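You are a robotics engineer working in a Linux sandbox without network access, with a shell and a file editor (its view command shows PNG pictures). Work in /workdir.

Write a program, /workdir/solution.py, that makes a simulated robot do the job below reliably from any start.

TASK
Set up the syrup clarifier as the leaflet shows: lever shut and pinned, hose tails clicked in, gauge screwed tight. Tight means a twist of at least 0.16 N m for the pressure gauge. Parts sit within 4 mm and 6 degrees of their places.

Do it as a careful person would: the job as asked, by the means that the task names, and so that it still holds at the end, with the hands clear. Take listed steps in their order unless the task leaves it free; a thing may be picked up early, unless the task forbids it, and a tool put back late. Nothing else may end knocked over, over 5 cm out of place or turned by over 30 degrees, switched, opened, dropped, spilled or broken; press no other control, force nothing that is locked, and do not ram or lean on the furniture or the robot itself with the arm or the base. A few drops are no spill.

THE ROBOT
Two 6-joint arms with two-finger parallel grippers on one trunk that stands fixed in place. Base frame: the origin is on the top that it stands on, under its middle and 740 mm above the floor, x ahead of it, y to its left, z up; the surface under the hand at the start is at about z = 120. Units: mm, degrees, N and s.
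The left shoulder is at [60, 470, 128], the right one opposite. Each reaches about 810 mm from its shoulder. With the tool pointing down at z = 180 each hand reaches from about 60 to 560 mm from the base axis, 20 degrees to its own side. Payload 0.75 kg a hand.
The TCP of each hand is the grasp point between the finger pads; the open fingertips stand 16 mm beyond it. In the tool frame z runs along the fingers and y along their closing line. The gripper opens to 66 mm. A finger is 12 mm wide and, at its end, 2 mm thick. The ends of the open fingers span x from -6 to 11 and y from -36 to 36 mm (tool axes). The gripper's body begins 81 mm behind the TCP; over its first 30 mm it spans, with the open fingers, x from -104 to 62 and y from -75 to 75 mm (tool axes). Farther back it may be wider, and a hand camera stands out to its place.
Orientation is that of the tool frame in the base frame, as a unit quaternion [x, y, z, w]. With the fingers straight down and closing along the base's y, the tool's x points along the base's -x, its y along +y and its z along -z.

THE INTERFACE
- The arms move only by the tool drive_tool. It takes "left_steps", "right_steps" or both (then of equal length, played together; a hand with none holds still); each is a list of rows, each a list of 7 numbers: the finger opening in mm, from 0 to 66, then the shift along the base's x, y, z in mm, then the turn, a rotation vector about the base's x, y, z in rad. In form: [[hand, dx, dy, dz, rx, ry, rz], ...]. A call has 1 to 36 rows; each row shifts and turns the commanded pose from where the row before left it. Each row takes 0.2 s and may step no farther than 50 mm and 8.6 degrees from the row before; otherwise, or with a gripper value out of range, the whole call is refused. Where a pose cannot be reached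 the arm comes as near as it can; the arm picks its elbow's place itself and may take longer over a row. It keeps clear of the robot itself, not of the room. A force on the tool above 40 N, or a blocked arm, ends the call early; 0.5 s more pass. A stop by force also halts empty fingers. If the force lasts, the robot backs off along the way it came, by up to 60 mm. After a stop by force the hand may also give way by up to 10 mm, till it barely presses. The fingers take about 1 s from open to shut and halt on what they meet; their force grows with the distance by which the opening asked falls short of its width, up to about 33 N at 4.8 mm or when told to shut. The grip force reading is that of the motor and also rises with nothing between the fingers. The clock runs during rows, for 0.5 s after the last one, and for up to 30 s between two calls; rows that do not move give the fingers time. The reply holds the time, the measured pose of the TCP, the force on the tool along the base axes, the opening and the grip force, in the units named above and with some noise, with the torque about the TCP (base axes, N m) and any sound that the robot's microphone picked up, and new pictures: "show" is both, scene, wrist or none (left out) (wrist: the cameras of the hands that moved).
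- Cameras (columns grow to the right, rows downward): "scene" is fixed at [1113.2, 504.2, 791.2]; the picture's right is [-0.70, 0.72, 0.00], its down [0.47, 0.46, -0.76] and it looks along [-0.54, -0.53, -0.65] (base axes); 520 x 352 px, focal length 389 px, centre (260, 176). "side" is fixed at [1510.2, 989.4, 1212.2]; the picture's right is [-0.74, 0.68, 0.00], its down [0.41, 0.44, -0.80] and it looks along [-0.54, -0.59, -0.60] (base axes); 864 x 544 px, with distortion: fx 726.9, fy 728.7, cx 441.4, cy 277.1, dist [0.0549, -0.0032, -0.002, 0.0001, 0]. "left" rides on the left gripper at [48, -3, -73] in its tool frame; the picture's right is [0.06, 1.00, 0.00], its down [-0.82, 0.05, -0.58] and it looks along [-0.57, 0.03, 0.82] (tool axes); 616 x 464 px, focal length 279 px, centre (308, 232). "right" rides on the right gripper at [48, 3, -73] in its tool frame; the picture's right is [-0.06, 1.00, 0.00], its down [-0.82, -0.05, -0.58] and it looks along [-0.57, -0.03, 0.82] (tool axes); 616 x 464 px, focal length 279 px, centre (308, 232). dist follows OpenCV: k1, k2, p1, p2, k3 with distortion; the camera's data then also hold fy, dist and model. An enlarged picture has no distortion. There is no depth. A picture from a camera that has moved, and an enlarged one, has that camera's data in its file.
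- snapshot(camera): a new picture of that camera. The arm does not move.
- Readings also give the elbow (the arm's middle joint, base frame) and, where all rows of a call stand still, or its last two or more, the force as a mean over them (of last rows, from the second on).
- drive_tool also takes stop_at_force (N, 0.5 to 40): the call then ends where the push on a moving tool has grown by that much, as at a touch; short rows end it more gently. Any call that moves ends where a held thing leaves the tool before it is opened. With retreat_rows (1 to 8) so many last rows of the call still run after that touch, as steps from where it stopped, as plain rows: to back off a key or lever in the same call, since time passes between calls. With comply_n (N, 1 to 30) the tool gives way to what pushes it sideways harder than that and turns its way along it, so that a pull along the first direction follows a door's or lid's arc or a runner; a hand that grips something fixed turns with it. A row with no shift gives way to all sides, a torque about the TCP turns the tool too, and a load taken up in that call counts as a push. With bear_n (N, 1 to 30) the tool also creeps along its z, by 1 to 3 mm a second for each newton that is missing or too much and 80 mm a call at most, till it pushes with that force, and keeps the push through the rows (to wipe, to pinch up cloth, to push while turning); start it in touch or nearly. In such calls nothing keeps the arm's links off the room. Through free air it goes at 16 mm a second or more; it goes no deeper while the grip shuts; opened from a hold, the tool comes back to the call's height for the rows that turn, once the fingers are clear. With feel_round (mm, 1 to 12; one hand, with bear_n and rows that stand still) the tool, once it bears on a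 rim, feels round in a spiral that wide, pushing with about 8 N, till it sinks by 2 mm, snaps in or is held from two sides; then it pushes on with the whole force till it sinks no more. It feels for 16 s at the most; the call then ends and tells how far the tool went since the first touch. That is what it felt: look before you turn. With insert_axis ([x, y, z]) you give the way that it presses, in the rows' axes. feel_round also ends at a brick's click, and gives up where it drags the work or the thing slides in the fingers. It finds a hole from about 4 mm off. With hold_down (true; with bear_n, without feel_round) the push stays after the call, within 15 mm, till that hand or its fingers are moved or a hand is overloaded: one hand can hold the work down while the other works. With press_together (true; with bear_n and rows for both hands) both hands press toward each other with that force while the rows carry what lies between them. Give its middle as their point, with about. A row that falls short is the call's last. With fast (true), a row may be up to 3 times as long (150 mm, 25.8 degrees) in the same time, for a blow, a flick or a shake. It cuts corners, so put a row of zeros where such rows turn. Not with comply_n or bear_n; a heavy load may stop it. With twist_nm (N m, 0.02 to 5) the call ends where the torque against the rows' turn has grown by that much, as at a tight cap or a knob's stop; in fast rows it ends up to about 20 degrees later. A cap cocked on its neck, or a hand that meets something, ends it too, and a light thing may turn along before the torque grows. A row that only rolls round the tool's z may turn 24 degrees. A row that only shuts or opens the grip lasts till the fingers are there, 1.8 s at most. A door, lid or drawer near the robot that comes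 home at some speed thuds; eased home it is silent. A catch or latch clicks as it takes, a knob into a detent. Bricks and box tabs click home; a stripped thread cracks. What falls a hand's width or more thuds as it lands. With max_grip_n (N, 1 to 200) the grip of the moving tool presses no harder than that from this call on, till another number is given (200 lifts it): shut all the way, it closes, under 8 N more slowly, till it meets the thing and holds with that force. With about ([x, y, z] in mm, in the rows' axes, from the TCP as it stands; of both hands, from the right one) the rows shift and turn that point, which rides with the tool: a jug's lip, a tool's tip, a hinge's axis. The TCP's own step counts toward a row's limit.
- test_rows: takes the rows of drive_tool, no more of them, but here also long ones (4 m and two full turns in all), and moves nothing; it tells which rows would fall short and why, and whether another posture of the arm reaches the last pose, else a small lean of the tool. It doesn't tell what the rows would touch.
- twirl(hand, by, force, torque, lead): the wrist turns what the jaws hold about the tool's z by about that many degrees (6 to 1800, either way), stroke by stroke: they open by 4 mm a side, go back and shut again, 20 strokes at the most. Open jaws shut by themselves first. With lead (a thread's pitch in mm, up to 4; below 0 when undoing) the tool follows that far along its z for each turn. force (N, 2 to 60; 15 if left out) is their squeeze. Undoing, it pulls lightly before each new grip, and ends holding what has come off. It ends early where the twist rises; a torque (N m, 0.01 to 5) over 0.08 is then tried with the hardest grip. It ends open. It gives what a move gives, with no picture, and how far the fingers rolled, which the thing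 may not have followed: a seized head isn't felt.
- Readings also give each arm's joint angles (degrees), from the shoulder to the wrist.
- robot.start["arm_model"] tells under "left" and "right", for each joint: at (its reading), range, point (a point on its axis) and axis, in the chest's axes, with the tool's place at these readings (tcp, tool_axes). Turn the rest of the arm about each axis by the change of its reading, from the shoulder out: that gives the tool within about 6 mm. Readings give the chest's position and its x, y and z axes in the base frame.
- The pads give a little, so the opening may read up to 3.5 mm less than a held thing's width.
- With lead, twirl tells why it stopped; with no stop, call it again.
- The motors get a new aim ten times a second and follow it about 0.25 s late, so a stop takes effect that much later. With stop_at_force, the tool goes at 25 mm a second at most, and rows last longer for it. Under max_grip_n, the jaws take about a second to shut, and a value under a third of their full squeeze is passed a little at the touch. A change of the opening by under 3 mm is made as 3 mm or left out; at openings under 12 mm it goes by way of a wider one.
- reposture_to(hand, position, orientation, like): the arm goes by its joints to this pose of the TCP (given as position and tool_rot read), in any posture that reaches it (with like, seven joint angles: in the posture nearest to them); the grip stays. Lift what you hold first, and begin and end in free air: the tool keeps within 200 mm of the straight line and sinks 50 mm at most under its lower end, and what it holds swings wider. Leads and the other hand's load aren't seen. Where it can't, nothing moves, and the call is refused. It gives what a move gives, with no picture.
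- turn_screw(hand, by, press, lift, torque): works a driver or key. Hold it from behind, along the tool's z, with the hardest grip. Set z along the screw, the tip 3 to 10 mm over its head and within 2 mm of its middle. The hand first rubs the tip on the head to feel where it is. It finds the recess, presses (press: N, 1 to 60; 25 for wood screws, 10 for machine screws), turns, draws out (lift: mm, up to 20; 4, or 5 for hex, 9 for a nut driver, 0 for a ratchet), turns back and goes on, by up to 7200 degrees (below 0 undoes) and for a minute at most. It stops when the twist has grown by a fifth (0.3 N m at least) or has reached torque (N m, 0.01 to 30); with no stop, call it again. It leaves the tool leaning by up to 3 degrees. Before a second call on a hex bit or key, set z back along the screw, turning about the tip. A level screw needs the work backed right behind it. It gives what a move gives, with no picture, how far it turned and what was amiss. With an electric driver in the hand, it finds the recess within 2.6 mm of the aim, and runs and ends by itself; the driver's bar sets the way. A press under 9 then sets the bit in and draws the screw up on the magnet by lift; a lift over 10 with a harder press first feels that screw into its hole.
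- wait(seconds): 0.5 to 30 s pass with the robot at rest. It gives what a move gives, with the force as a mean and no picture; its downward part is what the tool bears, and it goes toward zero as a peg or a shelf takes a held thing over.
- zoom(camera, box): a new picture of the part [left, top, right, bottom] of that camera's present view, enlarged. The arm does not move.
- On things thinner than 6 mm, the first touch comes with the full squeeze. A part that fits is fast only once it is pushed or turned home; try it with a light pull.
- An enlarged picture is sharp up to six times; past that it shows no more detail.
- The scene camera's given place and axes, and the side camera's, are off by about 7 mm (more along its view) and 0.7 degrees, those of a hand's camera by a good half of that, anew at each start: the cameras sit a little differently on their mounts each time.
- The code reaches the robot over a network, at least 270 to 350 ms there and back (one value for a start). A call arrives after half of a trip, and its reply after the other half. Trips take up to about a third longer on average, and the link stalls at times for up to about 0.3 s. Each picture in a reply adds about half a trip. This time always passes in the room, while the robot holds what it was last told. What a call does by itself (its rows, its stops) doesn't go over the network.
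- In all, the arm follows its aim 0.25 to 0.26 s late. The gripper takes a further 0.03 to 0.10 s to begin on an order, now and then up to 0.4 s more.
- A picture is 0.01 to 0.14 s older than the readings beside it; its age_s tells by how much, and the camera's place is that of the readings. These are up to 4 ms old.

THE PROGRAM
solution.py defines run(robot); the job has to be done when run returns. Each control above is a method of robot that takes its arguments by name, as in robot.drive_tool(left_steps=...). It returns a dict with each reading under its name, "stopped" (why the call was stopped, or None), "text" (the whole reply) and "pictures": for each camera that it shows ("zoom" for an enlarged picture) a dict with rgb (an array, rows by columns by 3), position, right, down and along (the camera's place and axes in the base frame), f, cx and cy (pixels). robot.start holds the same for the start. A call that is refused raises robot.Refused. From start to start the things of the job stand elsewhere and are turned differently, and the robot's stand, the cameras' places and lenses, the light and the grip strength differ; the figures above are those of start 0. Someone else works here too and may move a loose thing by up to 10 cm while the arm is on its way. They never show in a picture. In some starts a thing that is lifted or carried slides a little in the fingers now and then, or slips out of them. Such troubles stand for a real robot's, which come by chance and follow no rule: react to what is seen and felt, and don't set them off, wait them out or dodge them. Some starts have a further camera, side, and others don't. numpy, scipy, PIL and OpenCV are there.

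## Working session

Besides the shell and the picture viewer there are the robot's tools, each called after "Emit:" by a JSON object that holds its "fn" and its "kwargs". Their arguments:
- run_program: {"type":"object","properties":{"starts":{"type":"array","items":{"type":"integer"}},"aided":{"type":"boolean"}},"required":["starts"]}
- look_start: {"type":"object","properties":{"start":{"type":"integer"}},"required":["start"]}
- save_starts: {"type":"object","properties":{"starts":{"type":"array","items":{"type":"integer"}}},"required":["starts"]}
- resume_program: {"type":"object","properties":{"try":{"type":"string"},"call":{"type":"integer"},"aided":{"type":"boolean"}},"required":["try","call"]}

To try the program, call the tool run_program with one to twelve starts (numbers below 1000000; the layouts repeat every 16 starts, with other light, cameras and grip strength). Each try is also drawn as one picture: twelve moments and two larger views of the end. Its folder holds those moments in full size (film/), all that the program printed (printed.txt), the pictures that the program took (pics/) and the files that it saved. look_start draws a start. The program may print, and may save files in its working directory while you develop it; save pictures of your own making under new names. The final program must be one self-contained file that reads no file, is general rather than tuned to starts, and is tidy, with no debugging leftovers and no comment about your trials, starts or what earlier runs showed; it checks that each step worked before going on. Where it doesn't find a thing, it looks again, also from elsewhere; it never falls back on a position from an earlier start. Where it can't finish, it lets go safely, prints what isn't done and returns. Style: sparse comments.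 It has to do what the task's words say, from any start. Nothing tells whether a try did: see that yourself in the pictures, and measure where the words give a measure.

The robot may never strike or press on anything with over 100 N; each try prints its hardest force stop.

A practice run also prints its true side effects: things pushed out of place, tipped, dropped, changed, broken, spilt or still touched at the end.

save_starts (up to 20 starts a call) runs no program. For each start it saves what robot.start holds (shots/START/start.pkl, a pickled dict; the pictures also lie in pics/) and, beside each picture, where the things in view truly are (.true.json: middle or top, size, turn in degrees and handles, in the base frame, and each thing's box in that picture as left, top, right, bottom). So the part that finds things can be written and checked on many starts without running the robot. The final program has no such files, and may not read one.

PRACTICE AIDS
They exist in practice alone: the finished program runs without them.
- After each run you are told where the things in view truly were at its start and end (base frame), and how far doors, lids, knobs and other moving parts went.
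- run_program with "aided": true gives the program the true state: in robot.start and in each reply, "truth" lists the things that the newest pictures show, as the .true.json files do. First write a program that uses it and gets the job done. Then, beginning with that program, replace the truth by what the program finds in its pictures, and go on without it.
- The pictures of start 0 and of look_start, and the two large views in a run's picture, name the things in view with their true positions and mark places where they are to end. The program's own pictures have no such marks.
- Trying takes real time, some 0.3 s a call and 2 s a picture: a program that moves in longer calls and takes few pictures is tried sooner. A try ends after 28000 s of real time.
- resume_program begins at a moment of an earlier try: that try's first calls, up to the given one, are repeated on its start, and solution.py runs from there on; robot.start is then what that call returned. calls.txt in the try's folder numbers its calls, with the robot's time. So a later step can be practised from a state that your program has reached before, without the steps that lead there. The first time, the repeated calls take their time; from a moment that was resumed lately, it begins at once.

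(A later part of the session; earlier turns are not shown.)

```bash
cd /workdir; cat src/f_loose.py src/f_press.py src/g_handling.py
```

```text
# ---------------------------------------------------------------- finding loose parts

LOOSE_REGION = (330, 720, -140, 560)


def blobs(views, colour, region, heights, others, size, cell):
    """Places where all views that should show it have a patch of the colour and about this size, best first."""
    xs, ys = np.arange(*region[:2], cell), np.arange(*region[2:], cell)
    disc = lambda mm: cv2.getStructuringElement(cv2.MORPH_ELLIPSE, (2 * int(mm / cell / 2) + 1,) * 2)
    scores = []
    for z in heights:
        total, count = 0, 0
        grid = np.stack([*np.meshgrid(xs[::2], ys[::2], indexing='ij'), np.full((len(xs[::2]), len(ys[::2])), z)], -1)
        for view in views:
            image = view.level(z, xs, ys)
            if colour == 'black':
                patch = np.minimum(cv2.morphologyEx(np.log(image[..., 1] + 10), cv2.MORPH_BLACKHAT, disc(2 * size)), 0.7) / 0.7
                patch *= np.clip((150 - image.max(-1)) / 60, 0, 1)
            else:
                patch = colour_score(image, colour)
            patch = cv2.GaussianBlur(cv2.morphologyEx(patch, cv2.MORPH_OPEN, disc(0.6 * size)), (0, 0), 0.25 * size / cell)
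            shown = view.shows(grid.reshape(-1, 3), others).reshape(grid.shape[:2]).astype(np.float32)
            shown = cv2.resize(shown, None, fx=2, fy=2)[:len(xs), :len(ys)]
            total, count = total + shown * np.sqrt(patch), count + shown
        scores.append(total / np.maximum(count + 0.3, 2.3))
    scores, found = np.array(scores), []
    while len(found) < 3 and scores.max() > 0.3:
        k, i, j = np.unravel_index(scores.argmax(), scores.shape)
        found.append((scores.max(), np.array([xs[i], ys[j], heights[k]])))
        scores[:, np.hypot(xs[:, None] - xs[i], ys - ys[j]) < 1.5 * size] = 0
    return found


def scan(shape, poses, views, others, span, count):
    """Slides each pose through a cube, rates it by the edges in all views, and fits the best. Gives a pose and its share of edges."""
    grid = np.mgrid[-span:span + 0.1:1.25, -span:span + 0.1:1.25, -span:span + 0.1:1.25].reshape(3, -1).T
    middle, layers = np.mean([apply(T, shape.middle) for T in poses], 0), []
    grid = grid[grid[:, 2] + middle[2] > -5]
    for view in views:
        shifts = np.round(view.project(middle + grid) - view.project(middle)).astype(int)
        reach = min(np.abs(shifts).max(), 90)
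        layers.append((view, [np.pad(e, reach + 80) for e in edge_scores(view.image)], reach, np.clip(shifts + reach, 0, 2 * reach)))
    found = []
    for T in poses:
        total = np.where(grid[:, 2] + apply(T, shape.skin)[:, 2].min() > -3, 0.0, -9.0)
        for view, maps, reach, shifts in layers:
            _, u, normal = view.outline(shape, T)
            k = some(len(u), 160)
            corners = zip(u[k].round().astype(int) + 80, direction_bin(normal[k, 0], normal[k, 1]))
            if len(k) > 12:
                total += sum(maps[b][y:y + 2 * reach + 1, x:x + 2 * reach + 1] for (x, y), b in corners)[shifts[:, 1], shifts[:, 0]] / len(k)
        found.append((total.max(), at(*grid[total.argmax()]) @ T))
    resting = (T for _, T in sorted(found, key=lambda f: -f[0]) if -5 < clearance(shape, T, others, 9) < 8)
    fits = [fit(shape, T, views, spread_of(2, 2, 2, 5, 5, 5), others, (6, 5, 4, 3, 2.5)) for T in itertools.islice(resting, count)]
    shown = lambda T: sum(len(v.outline(shape, T, others)[0]) for v in views) / (1 + sum(len(shape.visible(apply(inv(T), v.pose[:3, 3]))) for v in views))
    return max(((T, share * min(1, shown(T) + 0.25)) for T, _, share in fits), key=lambda f: f[1], default=(poses[0], 0.0))


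def head_of(shape):
    """The colour, middle and size of a small part's coloured body."""
    piece = [p for p in shape.pieces if p.colour][-1]
    corners = np.r_[piece.low, piece.high]
    return piece.colour, corners.mean(0), np.ptp(corners, axis=0).max()


def guess_small(cell, name, views):
    colour, middle, size = head_of(cell.parts[name][0])
    found = blobs(views, colour, LOOSE_REGION, (9, 20, 33, 48), cell.things(name), size, 2.0)
    trace('blobs', name, *found)
    return [at(*point - middle) for _, point in found]


def resolve_small(cell, name, T, views):
    shape = cell.parts[name][0]
    middle = head_of(shape)[1]
    turns = [rz(yaw) for yaw in range(0, 180, 15)] + [rz(yaw) @ ry(tilt) for yaw in range(0, 360, 8) for tilt in (70, 80, 90, 100, 110)]
    return scan(shape, [at(*apply(T, middle)) @ U @ at(*-middle) for U in turns], views, cell.things(name), 28, 10)


def guess_pan(cell, name, views):
    others = cell.things(name) + [(Shape([box(-90, 138, -95, 70, 0, 60)], 10), cell.frame('press'))]
    stances = [rz(yaw) @ U for yaw in range(0, 360, 7) for U in (at(), at(z=11), at(z=9) @ ry(14), at(z=9) @ ry(-14))]
    starts = [T for view in views for _, T in search(PAN, view, LOOSE_REGION, stances, 3.0, 6) if clearance(PAN, T, others, 0) > -9]
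    found = []
    for T, _, share in sorted((fit(PAN, T, views, spread_of(4, 4, 4, 5, 10, 4), cell.things(name)) for T in starts), key=lambda f: -f[2]):
        if share > 0.3 and all(norm(T[:3, 3] - U[:3, 3]) > 20 for U in found):
            found.append(T)
            trace('pan guess', share, T[:3, 3])
    return found[:3]


def resolve_pan(cell, name, T, views):
    turns = itertools.product((-4, -2, 0, 2, 4, 176, 178, 180, 182, 184), (-8, -4, 0, 4, 8), (-18, -12, -6, 0, 6, 12, 18))
    others = cell.things(name)
    T, _ = scan(PAN, [at(*T[:3, 3]) @ rz(yaw_of(T) + a) @ rx(b) @ ry(c) for a, b, c in turns], views, others, 15, 8)
    ends = [fit(PAN, T @ rz(a), views, spread_of(2, 2, 2, 2, 3, 2), others) for a in (0, 180)]
    tabs = [fit(PAN_TAB, U, views, spread_of(1, 1, 1, 1, 1, 0.3), others + [(PAN, U)], (5, 3, 2.5))[2] for U, _, _ in ends]
    trace('  tabs', tabs, [e[2] for e in ends])
    T, _, share = ends[int(np.argmax(tabs))]
    return T, share * (max(tabs) > 0.3)


def two_views(cell, target, distance, aside, radius=None):
    views = []
    for a in (-aside, aside):
        direction = rz(cell.left.radial(target) + a)[:3, 0] * 0.6 - (0, 0, 1)
        cell.watch(cell.left, [target], distance, direction, gap=40, unlike=views)
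        views.append(cell.picture('left', target if radius else None, radius))
    return views


def seek(cell, name):
    """Finds a loose part: where it was last, else all over the table."""
    shape, carrier, _ = cell.parts[name]
    guess, resolve = (guess_pan, resolve_pan) if name == 'pan' else (guess_small, resolve_small)

    def guesses():
        if carrier != 'lost':
            yield last
        for x in (-50, -190, 90):
            cell.park(cell.left)
            middle = apply(cell.frame('tray'), (x, 0, 20))
            yield from guess(cell, name, [cell.picture('scene', middle, 220)] + two_views(cell, middle, 260, 30))

    last = cell.where(name)
    cell.put(name, 'lost')
    for T in guesses():
        views = two_views(cell, apply(T, shape.middle), 200, 50, 110)
        if clearance(shape, at(z=20) @ T, [(TRAY, at(z=20) @ cell.frame('tray'))], 20) < 15:
            for view in views:
                cell.observe(view, 'tray')
            views = [cell.replace(view) for view in views]
        for U in itertools.chain([T], (U for _ in range(name != 'pan') for U in guess(cell, name, views)[:2])):
            U, share = resolve(cell, name, U, views)
            trace('seek', name, share, apply(U, shape.middle), yaw_of(U), tilt_of(U))
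            shot(f'seek{name}{cell.robot.n}', views[1], [(shape, U)], 1)
            if share > 0.47:
                return cell.put(name, None, U)
    raise Trouble(f'the {name} is not to be found')


# ---------------------------------------------------------------- bringing the press within reach

OUTLINES = {'press': [(-95, -100), (143, -100), (165, 40), (143, 75), (-95, 75)], 'rack': rectangle(-150, 150, -78.5, 78.5),
            'tray': rectangle(-146, 45.4, -111, 111), 'leaflet': rectangle(-210, 210, -96.5, 96.5)}


def outline_of(name, T):
    return np.array(OUTLINES[name]) @ T[:2, :2].T + T[:2, 3]


def gaps(outline, others, places):
    """The least gap, seen from above, between the other convex outlines and this one at each place."""
    least = np.inf
    for other in others:
        sides = np.r_[np.roll(outline, 1, 0) - outline, other - np.roll(other, 1, 0)]
        axes = sides[:, ::-1] * (-1, 1) / norm(sides)[:, None]
        least = np.minimum(least, ((other @ axes.T).min(0) - (outline @ axes.T).max(0) - places @ axes.T).max(-1))
    return least


def press_at(x, y, yaw):
    return flat(x, y, yaw) @ inv(at(*PRESS_MIDDLE))


def place_of(T):
    return np.r_[apply(T, PRESS_MIDDLE)[:2], yaw_of(T)]


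# Points of the press with the distance from a shoulder up to which the work there is easy, and a weight.
REACH_FOR_STACK = [('left', (200, -175), 545, 1), ('right', (70, 164), 490, 1.2), ('right', (174, 40), 675, 1),
                   ('left', PORT, 660, 0.5), ('right', PORT, 540, 0.3)]
STACK_YAWS = range(100, 131, 3)
REACH_FOR_PLUGS = [('left', PORT, 640, 1), ('right', PORT, 525, 1), ('left', SOCKETS['red'], 640, 1)]
PLUG_YAWS = range(70, 131, 3)

# Where the press can be pinched: the point, the direction of the closing line and the thickness.
HANDLES = [*(((x, y, 103), 90, 7.4) for x in (24, 52, 80, 116) for y in (-58, 58)),
           *(((x, 0, 120), 90, 33) for x in (-74, -54)), *(((-16, y, 125), 0, 32) for y in (-56, -34, 34, 56)),
           ((138.5, 42, 110), 0, 7.5), ((138.5, -64, 113), 0, 7.5), ((118.3, -36, 126), 0, 48)]


def neighbours(cell):
    return [outline_of(name, cell.where(name)) for name in ('rack', 'tray', 'leaflet')]


def awkwardness(needs, places, yaw):
    return sum(weight * np.maximum(0, norm(places + apply(press_at(0, 0, yaw), (*point, 0))[:2] - SHOULDERS[side][:2]) - easy) ** 2
               for side, point, easy, weight in needs)


def best_place(cell, needs, yaws):
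    now, others = place_of(cell.frame('press')), neighbours(cell)
    places = np.mgrid[370:600:3, -130:100:3].reshape(2, -1).T
    options = []
    for yaw in yaws:
        tight = np.maximum(0, 10 - gaps(outline_of('press', press_at(0, 0, yaw)), others, places))
        cost = awkwardness(needs, places, yaw) + 30 * tight ** 2 + 1.5 * norm(places - now[:2]) + 2 * abs(wrap(yaw - now[2]))
        options.append((cost.min(), *places[cost.argmin()], yaw))
    return np.array(min(options)[1:], float)


def press_way(cell, goal):
    """Places (x, y, yaw) some 8 mm apart that lead the press to the goal, clear of its neighbours."""
    start, others, scale = place_of(cell.frame('press')), neighbours(cell), np.array([1, 1, 2.1])
    goal = np.r_[goal[:2], start[2] + wrap(goal[2] - start[2])]
    count = int(norm((goal - start) * scale) / 16) + 3

    def faults(x):
        way = np.vstack([start, x.reshape(-1, 3), goal])
        room = np.array([[gaps(outline_of('press', press_at(0, 0, p[2])), [o], p[:2]) for o in others] for p in way[1:-1]])
        return np.r_[(np.diff(way, axis=0) * scale).ravel(), 2 * np.maximum(0, 10 - room).ravel(), 0.5 * np.maximum(0, way[:, 0] - 550)]

    way = np.vstack([start, least_squares(faults, np.linspace(start, goal, count)[1:-1].ravel(), diff_step=1e-3, max_nfev=25).x.reshape(-1, 3), goal])
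    length = np.r_[0, np.cumsum(norm(np.diff(way, axis=0) * scale))]
    marks = np.linspace(0, length[-1], int(length[-1] / 8) + 2)
    return np.stack([np.interp(marks, length, way[:, j]) for j in range(3)], 1)


def choose_handles(cell, way):
    """A hold for each hand, far apart, that lasts as far along the way as can be. Gives them and that length."""
    poses, press = [press_at(*p) for p in way[::2]], [(cell.whole('press'), at(z=0))]
    around, options = cell.things('press'), {}
    for arm in (cell.left, cell.right):
        options[arm] = []
        for (point, closing, thick), tilt, cant, roll in itertools.product(HANDLES, range(-60, 61, 15), (0, -18, 18), (0, 180)):
            G = at(*point) @ leaning(closing + 90, tilt) @ rx(cant) @ rz(roll)
            strains = list(itertools.takewhile(lambda s: s < 0.9, (strain(arm.side, P @ G) for P in poses)))
            if strains and strain(arm.side, poses[0] @ G @ at(z=-40)) < 1 and min(
                    clearance(cell.hand(thick + 16), G @ at(z=z), press) for z in (0, -20)) > 2:
                clear = lambda k: cell.room(arm, poses[k] @ G, around, thick + 16) > 10
                last = len(list(itertools.takewhile(clear, range(len(strains)))))
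                if last > 1 or last == len(poses):
                    options[arm].append((G, thick, last, np.mean(strains[:last]) + abs(cant) / 12))

    def merit(pair):
        (A, _, last_a, strain_a), (B, _, last_b, strain_b) = pair
        apart = norm(A[:2, 3] - B[:2, 3])
        return min(last_a, last_b, 9) + min(apart, 200) / 12 + min(0, apart - 135) / 5 - 1.5 * (strain_a + strain_b)

    for a, b in sorted(itertools.product(*options.values()), key=merit, reverse=True):
        if min(clearance(cell.hand(a[1] + 16), a[0] @ at(z=z), [(cell.hand(b[1] + 16), b[0] @ at(z=z))]) for z in (0, -40)) > 15:
            return {cell.left: a[:2], cell.right: b[:2]}, min(len(way), 2 * min(a[2], b[2]))
    raise Trouble('the hands find no hold on the press')


def drag(cell, holds, way):
    """Both hands take some of the press's weight and slide it along the way."""
    for arm, (G, thick) in holds.items():
        cell.travel(arm, cell.frame('press') @ G @ at(z=-40), thick + 16)
    cell.drive({arm: arm.line(cell.frame('press') @ G) for arm, (G, _) in holds.items()})
    cell.grip({arm: 0 for arm in holds})
    trace('held', [(arm.width, thick) for arm, (_, thick) in holds.items()])
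    held = {arm: inv(cell.frame('press')) @ arm.pose for arm in holds}

    def felt():
        (a, b), (c, d) = [G[:3, 3] for G in held.values()], [arm.pose[:3, 3] for arm in held]
        return flat(*(c + d)[:2] / 2, bearing(d - c) - bearing(b - a)) @ at(*-(a + b)[:2] / 2)

    if all(arm.width > thick - 4.5 for arm, (_, thick) in holds.items()):
        for places in [way[:1], *np.array_split(way[1:], len(way) // 3 + 1), way[-1:], way[-1:]]:
            ways = {arm: [inverse(arm.side, at(z=9) @ press_at(*p) @ G) for p in places for _ in range(2)] for arm, G in held.items()}
            stopped = cell.drive(ways) if len(places) else None
            trace('drag', places[-1:], place_of(felt()), *[np.r_[arm.force, arm.aim[0] - arm.joints[0], arm.trim[0], arm.width] for arm in held])
            if stopped:
                break
            for arm in held:
                lag = arm.aim[0] - arm.joints[0]
                arm.trim[0] = np.clip(arm.trim[0] + 1.5 * lag, -4.5 - lag, 4.5 - lag)
    cell.relax(*holds)
    cell.calibration.loosen('press', 3, 2, felt())
    cell.grip({arm: thick + 16 for arm, (_, thick) in holds.items()})
    cell.drive({arm: arm.line(arm.pose @ at(z=-45)) for arm in holds})


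def bring_press(cell, needs, yaws):
    goal = best_place(cell, needs, yaws)
    for _ in range(8):
        off = place_of(cell.frame('press')) - goal
        trace('press off', goal, off)
        if norm(off[:2]) < 12 and abs(wrap(off[2])) < 4.5:
            return
        way = press_way(cell, goal)
        holds, length = choose_handles(cell, way)
        drag(cell, holds, way[:length])
        for arm in holds:
            cell.park(arm)
        cell.relocate('press')


# ---------------------------------------------------------------- taking and letting go

LOOSE_SPREAD = spread_of(2, 2, 2, 2.5, 2.5, 2.5)


def plans(cell, arm, name, grips, routes, opening, gap):
    """The grips (cost, tool pose on the part) that the arm can carry along one of their routes (cost, poses of the part), easiest first."""
    X, obstacles, options = cell.where(name), cell.obstacles(arm, name), []
    for i, (cost, G) in enumerate(grips):
        here = max(strain(arm.side, T) for T in (X @ G, X @ G @ at(z=-40), at(z=30) @ X @ G))
        for extra, route in routes(G) if here < 1 else ():
            there = max(strain(arm.side, Y @ G) for Y in route)
            if there < 1:
                options.append((cost + extra + 0.6 * here + there, i, G, route))
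    free, cramped = lambda poses: all(cell.room(arm, T, obstacles, opening, gap) >= gap for T in poses), set()
    for cost, i, G, route in sorted(options, key=lambda o: o[0]):
        if i in cramped or not free(X @ G @ at(z=z) for z in (0, -20, -40)):
            cramped.add(i)
        elif free([Y @ G for Y in route[::-1]] + [route[-1] @ G @ at(z=-25)]):
            trace('plan', name, cost, 'tilts', 180 - tilt_of(X @ G), 180 - tilt_of(route[-1] @ G), 'grip', G[:3, 3], G[:3, 2], 'to', route[-1][:3, 3])
            yield G, route


def plan(cell, arm, name, grips, routes, opening, gap=1.5):
    return next(plans(cell, arm, name, grips, routes, opening, gap), None)


def expect(cell, name, views, spread):
    """Makes sure that a part is about where it should be, and takes its pose from the views."""
    if cell.refit(name, views, spread) < 0.5 and cell.refit(name, views, 3 * spread, wide=True) < 0.4:
        shot(f'missing{name}{cell.robot.n}', views[0], cell.things(), 1)
        if cell.parts[name][1] not in SHOULDERS:
            cell.put(name, None)
        raise Trouble(f'the {name} is not where it should be')


def approach(cell, arm, name, G, opening):
    """Goes to the part, looks at it once more and brings the open fingers to it."""
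    carrier, T = cell.parts[name][1], cell.where(name) @ G @ at(z=-45)
    cell.travel(arm, T, next((w for w in (66, 50) if cell.room(arm, T, cell.obstacles(arm), w) > 8), opening))
    view = cell.look(arm.side, carrier) if carrier else cell.picture(arm.side)
    expect(cell, name, [view], spread_of(1.5, 1.5, 0.3, 0.5, 0.5, 0.5) if carrier else LOOSE_SPREAD)
    shot(f'take{name}{cell.robot.n}', view, cell.things(), 1)
    T = cell.where(name) @ G
    arm.grip(opening)
    for goal, step in ((T @ at(z=-22), 7), (T, 5)):
        arm.move(goal, step)
        arm.settle(goal, within=1.2, tries=2)
    return T


def take(cell, arm, name, G, thick, spare=10):
    """Shuts on the part and lifts it a little."""
    T = approach(cell, arm, name, G, thick + spare)
    arm.grip(0)
    trace('take', name, arm.width, thick, untwist(inv(T) @ arm.pose))
    if not thick - 4 < arm.width < thick + 5:
        let_go(cell, arm, thick + spare)
        raise Trouble(f'the fingers missed the {name}')
    off = untwist(inv(arm.pose) @ T) * (1, 0, 1, 0, 1, 0)
    cell.put(name, arm.side, arm.pose @ twist(off) @ inv(G))
    arm.load, arm.held = name, arm.width
    arm.move(at(z=32) @ forward(arm.side, arm.aim), 5)


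def tool_for(cell, name, X):
    """The tool's pose that has the part in the hand at X."""
    return X @ inv(cell.parts[name][2])


def lower(cell, arm, poses, stride):
    """Lowers the held part through the poses in short calls, or till it touches. Gives how far above the last it is then."""
    way = []
    for X in poses:
        way += arm.line(tool_for(cell, arm.load, X), stride / 3, forward(arm.side, way[-1]) if way else None)
    lags = [0, 0]
    for i in range(0, len(way), 3):
        stopped = cell.drive({arm: way[i:i + 3]})
        lags.append(arm.pose[2, 3] - forward(arm.side, arm.aim)[2, 3])
        trace('     lower', cell.where(arm.load)[:3, 3] - X[:3, 3], lags[-1], arm.force)
        if stopped or lags[-1] > 9 or (i and lags[-1] > 4 and lags[-1] - lags[-2] > 0.5 * stride):
            break
    return cell.where(arm.load)[2, 3] - X[2, 3]


def let_go(cell, arm, opening, carrier=None, X=None, back=45):
    if arm.load:
        cell.put(arm.load, carrier, X)
        arm.load = None
    arm.grip(opening)
    arm.trim = np.zeros(6)
    arm.move(arm.pose @ at(z=-back), 10)


def resting_places(cell, name, stances):
    """Routes that set the part down on the free table beyond the tray; the stances are as seen from the left shoulder."""
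    shape, routes = cell.parts[name][0], []
    others = [(other, at(z=30) @ T) for other, T in cell.things(name)]
    for x, y, U in itertools.product((95, 140, 185), range(-90, 151, 40), stances):
        point = apply(cell.frame('tray'), (x, y, 0))
        Y = at(*point) @ rz(cell.left.radial(point)) @ U
        if x + shape.radius < 240 and clearance(shape, at(z=30) @ Y, others, 30) > 22:
            routes.append([at(z=45) @ Y, Y])
    return routes


def set_aside(cell, name, grips, routes, thick, spare=10):
    """Moves a part with the left hand by one of the routes. Gives whether there was a grip for that."""
    arm = cell.left
    found = plan(cell, arm, name, grips, lambda G: routes, thick + spare, 0.5)
    if found:
        G, (above, Y) = found
        take(cell, arm, name, G, thick, spare)
        expect(cell, name, [cell.picture('left')], LOOSE_SPREAD)
        cell.travel(arm, tool_for(cell, name, above))
        expect(cell, name, [cell.picture('left')], LOOSE_SPREAD)
        arm.move(tool_for(cell, name, at(z=10) @ Y), 7)
        lower(cell, arm, [at(z=-1) @ Y], 3)
        let_go(cell, arm, thick + 12, None, Y)
    return bool(found)
```

```bash
cd /workdir; cat src/g_pan.py src/h_plates.py src/j_lever.py
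```

```text
# ---------------------------------------------------------------- the drip pan

TAB_GRIPS = [(abs(tilt - 35) / 200 + roll / 900, at(0, -76.7, 27) @ leaning(azimuth, tilt, roll) @ at(z=-8))
             for azimuth in (0, 180) for tilt in range(0, 66, 5) for roll in (0, 180)]
WALL_GRIPS = [(0.6 + abs(y + 10) / 100 + tilt / 200 + roll / 900,
               at(x, y, 3.5 + 8.5 * np.sin(np.radians(tilt)) * (0.2 if roll else 1)) @ leaning(azimuth, tilt, roll) @ at(z=-16))
              for x in (-32.7, 32.7) for y in (-45, -10, 25) for azimuth in (-90, 90) for tilt in range(0, 51, 10) for roll in (0, 180)]


def pan_at(cell, x, y, z, yaw=0):
    """The pan's pose with the middle of its nose at this point of the press."""
    return cell.frame('press') @ at(x, y, z) @ rz(yaw) @ at(y=-75.4)


def pan_routes(cell):
    return [((10 - end) / 60 + yaw / 300 + (down + 45) / 50,
             [pan_at(cell, 42, -92, 125, yaw), pan_at(cell, 42, -92, 22, yaw), pan_at(cell, 39, down, 15), pan_at(cell, 37, end, 5.2)])
            for yaw in (15, 30, 45) for down in (-45, -30) for end in (10, 0, -10, -20)]


def pan_places(cell):
    """Routes that lay the pan out of the press's way, turned so that the left hand can take its tab from the side, best first."""
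    wanted = [G @ at(z=z) for _, G in TAB_GRIPS if -0.84 < G[0, 2] < -0.7 and G[2, 0] < 0 for z in (0, -45)]
    routes = resting_places(cell, 'pan', [rz(yaw) for yaw in range(135, 226, 15)])
    return sorted(((max(strain('left', route[-1] @ G) for G in wanted), route) for route in routes), key=lambda r: r[0])[:25]


def stage_pan(cell):
    seek(cell, 'pan')
    if not set_aside(cell, 'pan', TAB_GRIPS + WALL_GRIPS, pan_places(cell), 2):
        raise Trouble('the left hand finds no grip on the pan')


def lay_pan(cell):
    """Sets the pan down with its nose in the guide."""
    arm = cell.left
    routes = pan_routes(cell)
    found = plan(cell, arm, 'pan', TAB_GRIPS, lambda G: routes, 12)
    if not found:
        stage_pan(cell)
        raise Trouble('the pan lay out of reach')
    G, route = found
    above, outside, inside, end = [inv(cell.frame('press')) @ Y for Y in route]
    take(cell, arm, 'pan', G, 2.6)
    expect(cell, 'pan', [cell.picture('left')], LOOSE_SPREAD)
    cell.travel(arm, tool_for(cell, 'pan', cell.frame('press') @ above))
    for Y in (outside, inside):
        expect(cell, 'pan', [cell.look('left', 'press')], LOOSE_SPREAD)
        if arm.move(tool_for(cell, 'pan', cell.frame('press') @ Y), 7):
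            raise Trouble('the pan caught on its way in')
    arm.settle(tool_for(cell, 'pan', cell.frame('press') @ inside), apply(cell.parts['pan'][2], (0, 75, 0)))
    short = lower(cell, arm, [at(z=-9) @ cell.frame('press') @ inside], 4)
    arm.move(tool_for(cell, 'pan', cell.frame('press') @ at(z=min(short, 3) + 0.5) @ end), 4)
    let_go(cell, arm, 12, 'press')


def see_pan(cell):
    """The pan's pose against its place in the press."""
    P = cell.frame('press')
    cell.watch(cell.left, apply(cell.where('pan'), [(0, -77, 30), (0, -40, 10)]), 220, P[:3, :3] @ (-0.5, 0.5, -1))
    view = cell.look('left', 'press')
    expect(cell, 'pan', [view], spread_of(2, 3, 1, 2, 1, 2))
    shot(f'seepan{cell.robot.n}', view, cell.things(), 1)
    X = inv(cell.frame('press') @ PAN_HOME) @ cell.where('pan')
    trace('pan at', untwist(X))
    return X


def choose_push(cell, y):
    """A finger's stance behind the tab and the opening that let it push the pan farthest from y. Gives them and that end."""
    arm, home, obstacles, options = cell.left, cell.frame('press') @ PAN_HOME, cell.obstacles(cell.left, 'pan'), []
    for azimuth, tilt, roll in itertools.product(range(150, 211, 10), range(20, 71, 10), (0, 20, -20, 40, -45, -90)):
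        for opening in (0, 66) if roll > -45 else (0,):
            G = at(0, -78, 18) @ leaning(azimuth, tilt, roll) @ at(-3.5, opening / 2, -16)
            if strain('left', home @ at(y=y - 18) @ G) < 1:
                back = next(d for d in itertools.count() if clearance(cell.hand(opening), at(y=-d, z=200) @ G, [(PAN, at(z=200))], 1) > 0)
                G = at(y=0.5 - back) @ G
                options.append((max(strain('left', home @ at(y=v) @ G) for v in (0, y - 12)) + back / 30, G, opening))
    for end in np.arange(0, y + 1, -12):
        for cost, G, opening in sorted(options, key=lambda o: o[0]):
            if cost < 1.5 and all(cell.room(arm, home @ at(y=v) @ G, obstacles, opening, 5) > 4 for v in (end + 2, (end + y) / 2, y - 12)):
                trace('push', G[:3, 3], G[:3, 2], cost, opening, end)
                return G, opening, end
    raise Trouble('the left hand finds no room to push the pan')


def push_pan(cell, y):
    """A finger pushes the tab toward the back stop."""
    arm, home = cell.left, cell.frame('press') @ PAN_HOME
    G, opening, end = choose_push(cell, y)
    start = home @ at(y=y - 12) @ G
    cell.travel(arm, start @ at(z=-45), opening)
    arm.move(start, 8)
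    arm.settle(start, within=1.5, tries=2)
    arm.move(home @ at(y=end + 1) @ G, 4)
    arm.trim = arm.trim + arm.lead(4 * home[:3, 1])
    cell.drive({arm: [arm.aim] * 2})
    trace('pushed', apply(inv(home), arm.pose[:3, 3]) - G[:3, 3])
    cell.put('pan', 'press', home @ at(y=min(0, apply(inv(home), arm.pose[:3, 3])[1] - G[1, 3])))
    arm.trim = np.zeros(6)
    arm.move(home @ at(y=end - 14) @ G, 7)
    arm.move(home @ at(y=end - 14) @ G @ at(z=-45), 10)


def slide_pan(cell):
    if cell.parts['pan'][1] != 'press':
        seek(cell, 'pan')
        lay_pan(cell)
    for _ in range(5):
        X = see_pan(cell)
        if X[1, 3] > -2 and tilt_of(X) < 3:
            return
        push_pan(cell, X[1, 3])
    raise Trouble('the pan does not go home')


# ---------------------------------------------------------------- the plates

CAM_FACE = 86.7


def plate_grips(tab):
    return [(tilt / 70, at(0, tab - 4, 8.5) @ leaning(-90, tilt) @ at(-3.5, 0, -16)) for tilt in np.arange(15, 63, 2.5)]


def hung(cell, x, z=0.0):
    """A plate's pose so high above its place at x; higher up it leans toward the right arm, which eases the reach."""
    lean = np.interp(z, (26, 88, 120), (0, 8, 14))
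    return cell.frame('press') @ at(x, max(0, z - 95), 101) @ rx(-lean) @ at(z=PRESS_TOP + z - 101)


def hanging(cell):
    """The plates in the press, from the head on."""
    names = [name for name, (shape, carrier, _) in cell.parts.items() if carrier == 'press' and shape in PLATES.values()]
    return sorted(names, key=lambda name: cell.parts[name][2][0, 3])


def close_up(cell):
    """Notes that the plates in the press are now face to face. Gives the length of the stack."""
    filled = 0
    for name in hanging(cell):
        half = cell.parts[name][0].high[0]
        cell.put(name, 'press', hung(cell, filled + half))
        filled += 2 * half
    return filled


def watch_stack(cell):
    P = cell.frame('press')
    avoid = [(Shape([box(-40, 130, -80, 200, 100, 420)], 20), P)]
    cell.watch(cell.left, apply(P, [(50, -50, 250), (50, 50, 250), (50, 0, 150), (0, 0, 135)]), 290, P[:3, :3] @ (-1, 0, -0.6), avoid)


def entry_for(cell, half):
    """Where a plate can go down behind the others, and where these end."""
    end = max([0] + [cell.parts[n][2][0, 3] + cell.parts[n][0].high[0] for n in hanging(cell)])
    return min(end + half + 12, (end + CAM_FACE) / 2), end


def shove(cell, name, z):
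    """Pushes the stack up to the head with the plate in the hand."""
    arm = cell.right
    X = hung(cell, close_up(cell) + cell.parts[name][0].high[0], z)
    arm.move(tool_for(cell, name, X), 3)
    trim, arm.trim = arm.trim, arm.trim + arm.lead(-3 * X[:3, 0])
    cell.drive({arm: [arm.aim] * 2})
    trace('  shoved', untwist(inv(X) @ cell.where(name)), arm.force)
    arm.trim = trim
    arm.move(tool_for(cell, name, X @ at(3)), 3)


def hang_plate(cell, name):
    """Lowers the plate in the right hand between the rails, closes up the stack with it, and hangs it as near as the fingers allow."""
    arm, half = cell.right, cell.parts[name][0].high[0]
    go = lambda x, z, step: arm.move(tool_for(cell, name, hung(cell, x, z)), step)
    cell.travel(arm, tool_for(cell, name, hung(cell, entry_for(cell, half)[0], 135)))
    for _ in range(3):
        x, end = entry_for(cell, half)
        view = cell.look('left', 'press')
        expect(cell, name, [view], spread_of(0.7, 2, 2, 3, 0.5, 0.5))
        shot(f'{name}a{cell.robot.n}', view, cell.things())
        go(x, 126, 5)
        arm.settle(tool_for(cell, name, hung(cell, x, 126)), apply(cell.parts[name][2], (0, 0, -100)), 1.2, 2)
        if lower(cell, arm, [hung(cell, x, z) for z in (95, 88, 57, 26)], 14) < 7:
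            if hanging(cell):
                shove(cell, name, 26)
            obstacles, x = cell.obstacles(arm), close_up(cell) + half + 0.5
            places = sorted(itertools.product(np.arange(x, CAM_FACE - half - 3), (1, 4, 7)), key=lambda p: p[0] + 2 * p[1])
            free = lambda x, z: clearance(cell.hand(2 * half + 3), tool_for(cell, name, hung(cell, x, z)), obstacles, 1) > 0
            x, z = next((p for p in places if free(*p)), places[-1])
            go(x, 26, 4)
            short = lower(cell, arm, [hung(cell, x, z - 2)], 8)
            trace('hung', name, x, z, short, untwist(inv(hung(cell, x)) @ cell.where(name)))
            if short < 6:
                return let_go(cell, arm, 2 * half + 5, 'press', hung(cell, x))
        arm.trim = np.zeros(6)
        for z in (88, 95, 135):
            go(x, z, 10)
    raise Trouble(f'the {name} does not go between the rails')


def choose_plate(cell, kind):
    """The next plate of that kind, and a grip on it; one that has left the rack comes first."""
    half, tab, _ = PLATE_KINDS[kind]
    names = [n for n, (_, carrier, _) in cell.parts.items() if n.startswith(kind) and carrier != 'press']
    name, x = names[-1 if kind == 'pad' else 0], entry_for(cell, half)[0]
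    if cell.parts[name][1] != 'rack':
        seek_plate(cell, name)
    route = [at(z=115) @ cell.where(name)] + [hung(cell, x, z) for z in (135, 95, 57, 30)]
    found = plan(cell, cell.right, name, plate_grips(tab), lambda G: [(0, route)], 2 * half + 6, 0.5)
    if not found:
        raise Trouble(f'the right hand finds no grip on the {name}')
    return name, found[0]


def seek_plate(cell, name):
    last, slot = cell.where(name), cell.frame('rack') @ rack_slot(int(name[-1]))
    cell.put(name, 'lost')
    for T in (last, slot):
        cell.watch(cell.right, apply(T, [(0, 0, 0), (0, 0, 20)]), 240, (0.3, 0.3, -1))
        view = cell.picture('right')
        cell.put(name, None, T)
        shot(f'seek{name}{cell.robot.n}', view, cell.things(), 1)
        if cell.refit(name, [view], spread_of(6, 4, 4, 4, 4, 4), wide=True) > 0.5:
            return
        cell.put(name, 'lost')
    raise Trouble(f'the {name} is not to be found')


def stack_plates(cell):
    arm = cell.right
    watch_stack(cell)
    for kind in STACK[len(hanging(cell)):]:
        name, G = choose_plate(cell, kind)
        take(cell, arm, name, G, 2 * PLATE_KINDS[kind][0])
        arm.move(at(z=100) @ forward('right', arm.aim), 16)
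        hang_plate(cell, name)
        view = cell.look('left', 'press')
        expect(cell, name, [view], spread_of(2, 1.5, 0.7, 0.5, 1.5, 1))
        shot(f'{name}b{cell.robot.n}', view, cell.things())
        X = inv(hung(cell, 0)) @ cell.where(name)
        if X[2, 3] > 3 or tilt_of(X) > 7:
            cell.put(name, None)
            raise Trouble(f'the {name} does not hang on the rails')
    cell.park(arm)


# ---------------------------------------------------------------- the lever


def lever_at(cell, angle):
    return cell.frame('press') @ at(*PIVOT) @ rz(angle)


def see_lever(cell):
    """The lever's angle, as the left hand's camera finds it."""
    for direction in ((0.2, -0.2, -1), (0.6, -0.1, -1)):
        marks = apply(cell.frame('press'), [(105, 0, 139), (105, -70, 139), (170, 0, 139)])
        cell.watch(cell.left, marks, 210, direction)
        view = cell.look('left', 'press')
        red, top = colour_score(view.image, 'red'), [(x, y, 139) for x in range(0, 70, 5) for y in (-7, 0, 7)]
        redness = lambda a: cv2.remap(red, view.project(apply(lever_at(cell, a), top))[None].astype(np.float32), None, cv2.INTER_LINEAR).mean()
        cell.put('lever', 'press', lever_at(cell, max(np.arange(LEVER_SHUT - 3, LEVER_OPEN + 3), key=redness)))
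        if cell.observe(view, 'press') and cell.refit('lever', [view], spread_of(0.4, 0.4, 0.4, 0.05, 0.05, 4)) > 0.4:
            angle = yaw_of(cell.parts['lever'][2])
            cell.put('lever', 'press', lever_at(cell, angle))
            shot(f'lever{angle:.0f}', view, cell.things(), 1)
            return angle
    raise Trouble('the lever is not to be seen')


KNOB_GRIPS = [(tilt / 150, at(KNOB, 0, 156) @ leaning(azimuth, tilt, roll) @ at(z=-4))
              for tilt in range(5, 76, 10) for azimuth in range(0, 360, 15) for roll in (0, 180)]
RESTS = {'left': [(130, -30, 127.8), (130, -41, 127.8)], 'right': [(-16, 0, 129.4), (-16, 20, 129.4), (-45, 0, 129.4)]}


def choose_rest(cell, arm, hands):
    """The pose in which the shut fingers best hold the press down, clear of the other hand's poses, or None."""
    P, obstacles, options = cell.frame('press'), cell.things(), []
    for point, aside, tilt, roll in itertools.product(RESTS[arm.side], range(-60, 61, 20), range(0, 46, 5), (0, 45, -45, 90, -90)):
        point = apply(P, point) + (0, 0, 5 * np.sin(np.radians(tilt)))
        T = at(*point) @ leaning(arm.radial(point) + aside, tilt, roll) @ at(-3.5, 0, -16)
        effort = max(strain(arm.side, at(z=z) @ T) for z in (0, 40))
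        if effort < 0.9:
            options.append((effort + tilt / 40 + abs(aside) / 200 + abs(roll) / 400, inv(P) @ T))
    free = lambda T: cell.room(arm, T, hands, 0, 15) >= 15 and cell.room(arm, at(z=8) @ T, obstacles, 0, 4) >= 4
    return next((B for _, B in sorted(options, key=lambda o: o[0]) if free(P @ B) and free(at(z=40) @ P @ B)), None)


def choose_swing(cell, arm, helper, angle, end):
    arc = [lever_at(cell, a) for a in np.linspace(angle, end, 5)]
    for G, _ in itertools.islice(plans(cell, arm, 'lever', KNOB_GRIPS, lambda G: [(0, arc)], 36, 2.5), 4):
        B = choose_rest(cell, helper, [(cell.hand(22), X @ G) for X in arc[::2]])
        if B is not None:
            return G, B
    raise Trouble(f'the {arm.side} hand finds no grip on the lever')


def swing_lever(cell, arm, helper, angle, end, stride, most):
    """One hand holds the press down; the other turns the lever, pushing harder where it sticks."""
    cell.park(helper)
    G, B = choose_swing(cell, arm, helper, angle, end)
    trace('rest', B[:3, 3], B[:3, 2])
    cell.travel(arm, cell.where('lever') @ G @ at(z=-45), 44)
    arm.move(cell.where('lever') @ G, 7)
    arm.grip(0)
    cell.travel(helper, at(z=40) @ cell.frame('press') @ B, 0)
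    helper.move(at(z=-3) @ cell.frame('press') @ B, 7)
    knob, force, held = apply(inv(G), (KNOB, 0, 156)), 0, helper.joints
    while arm.width > 15 and force <= most and angle > end + 4:
        target = max(angle - stride, end)
        push = -force * lever_at(cell, (angle + target) / 2)[:3, 1]
        arm.trim, helper.trim = arm.lead(push, knob), helper.lead(-0.4 * push - (0, 0, min(16 + force, 28)))
        cell.drive({helper: [held] * 2})
        stopped = cell.drive({arm: [inverse(arm.side, lever_at(cell, a) @ G) for a in np.linspace(angle, target, 5)[1:]]})
        last, angle = angle, bearing(apply(inv(lever_at(cell, 0)) @ arm.pose, knob))
        trace('lever', target, angle, force, 'F', arm.force @ lever_at(cell, angle)[:3, :3], helper.force @ lever_at(cell, angle)[:3, :3], apply(inv(lever_at(cell, angle)) @ arm.pose, knob), helper.pose[:3, 3] - forward(helper.side, held)[:3, 3], arm.width)
        if stopped or norm(helper.pose[:3, 3] - forward(helper.side, held)[:3, 3]) > 12:
            break
        force = force + 3 if last - angle < 4 else max(0, force + min(0, angle - target - 2))
    cell.relax(arm, helper)
    cell.put('lever', 'press', lever_at(cell, angle))
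    helper.move(at(z=45) @ helper.pose)
    cell.park(helper)
    let_go(cell, arm, 44)
    cell.park(cell.right)


def shut_lever(cell):
    for attempt in range(5):
        angle = see_lever(cell)
        trace('lever at', angle, place_of(cell.frame('press')))
        if angle < LEVER_SHUT + 2.2:
            return close_up(cell)
        if angle > LEVER_OPEN - 6:
            swing_lever(cell, cell.right, cell.left, angle, angle - 18, 2, 30)
        else:
            swing_lever(cell, cell.left, cell.right, angle, LEVER_SHUT - 7, 12, 3 + 3 * attempt)
    raise Trouble('the lever does not shut')
```

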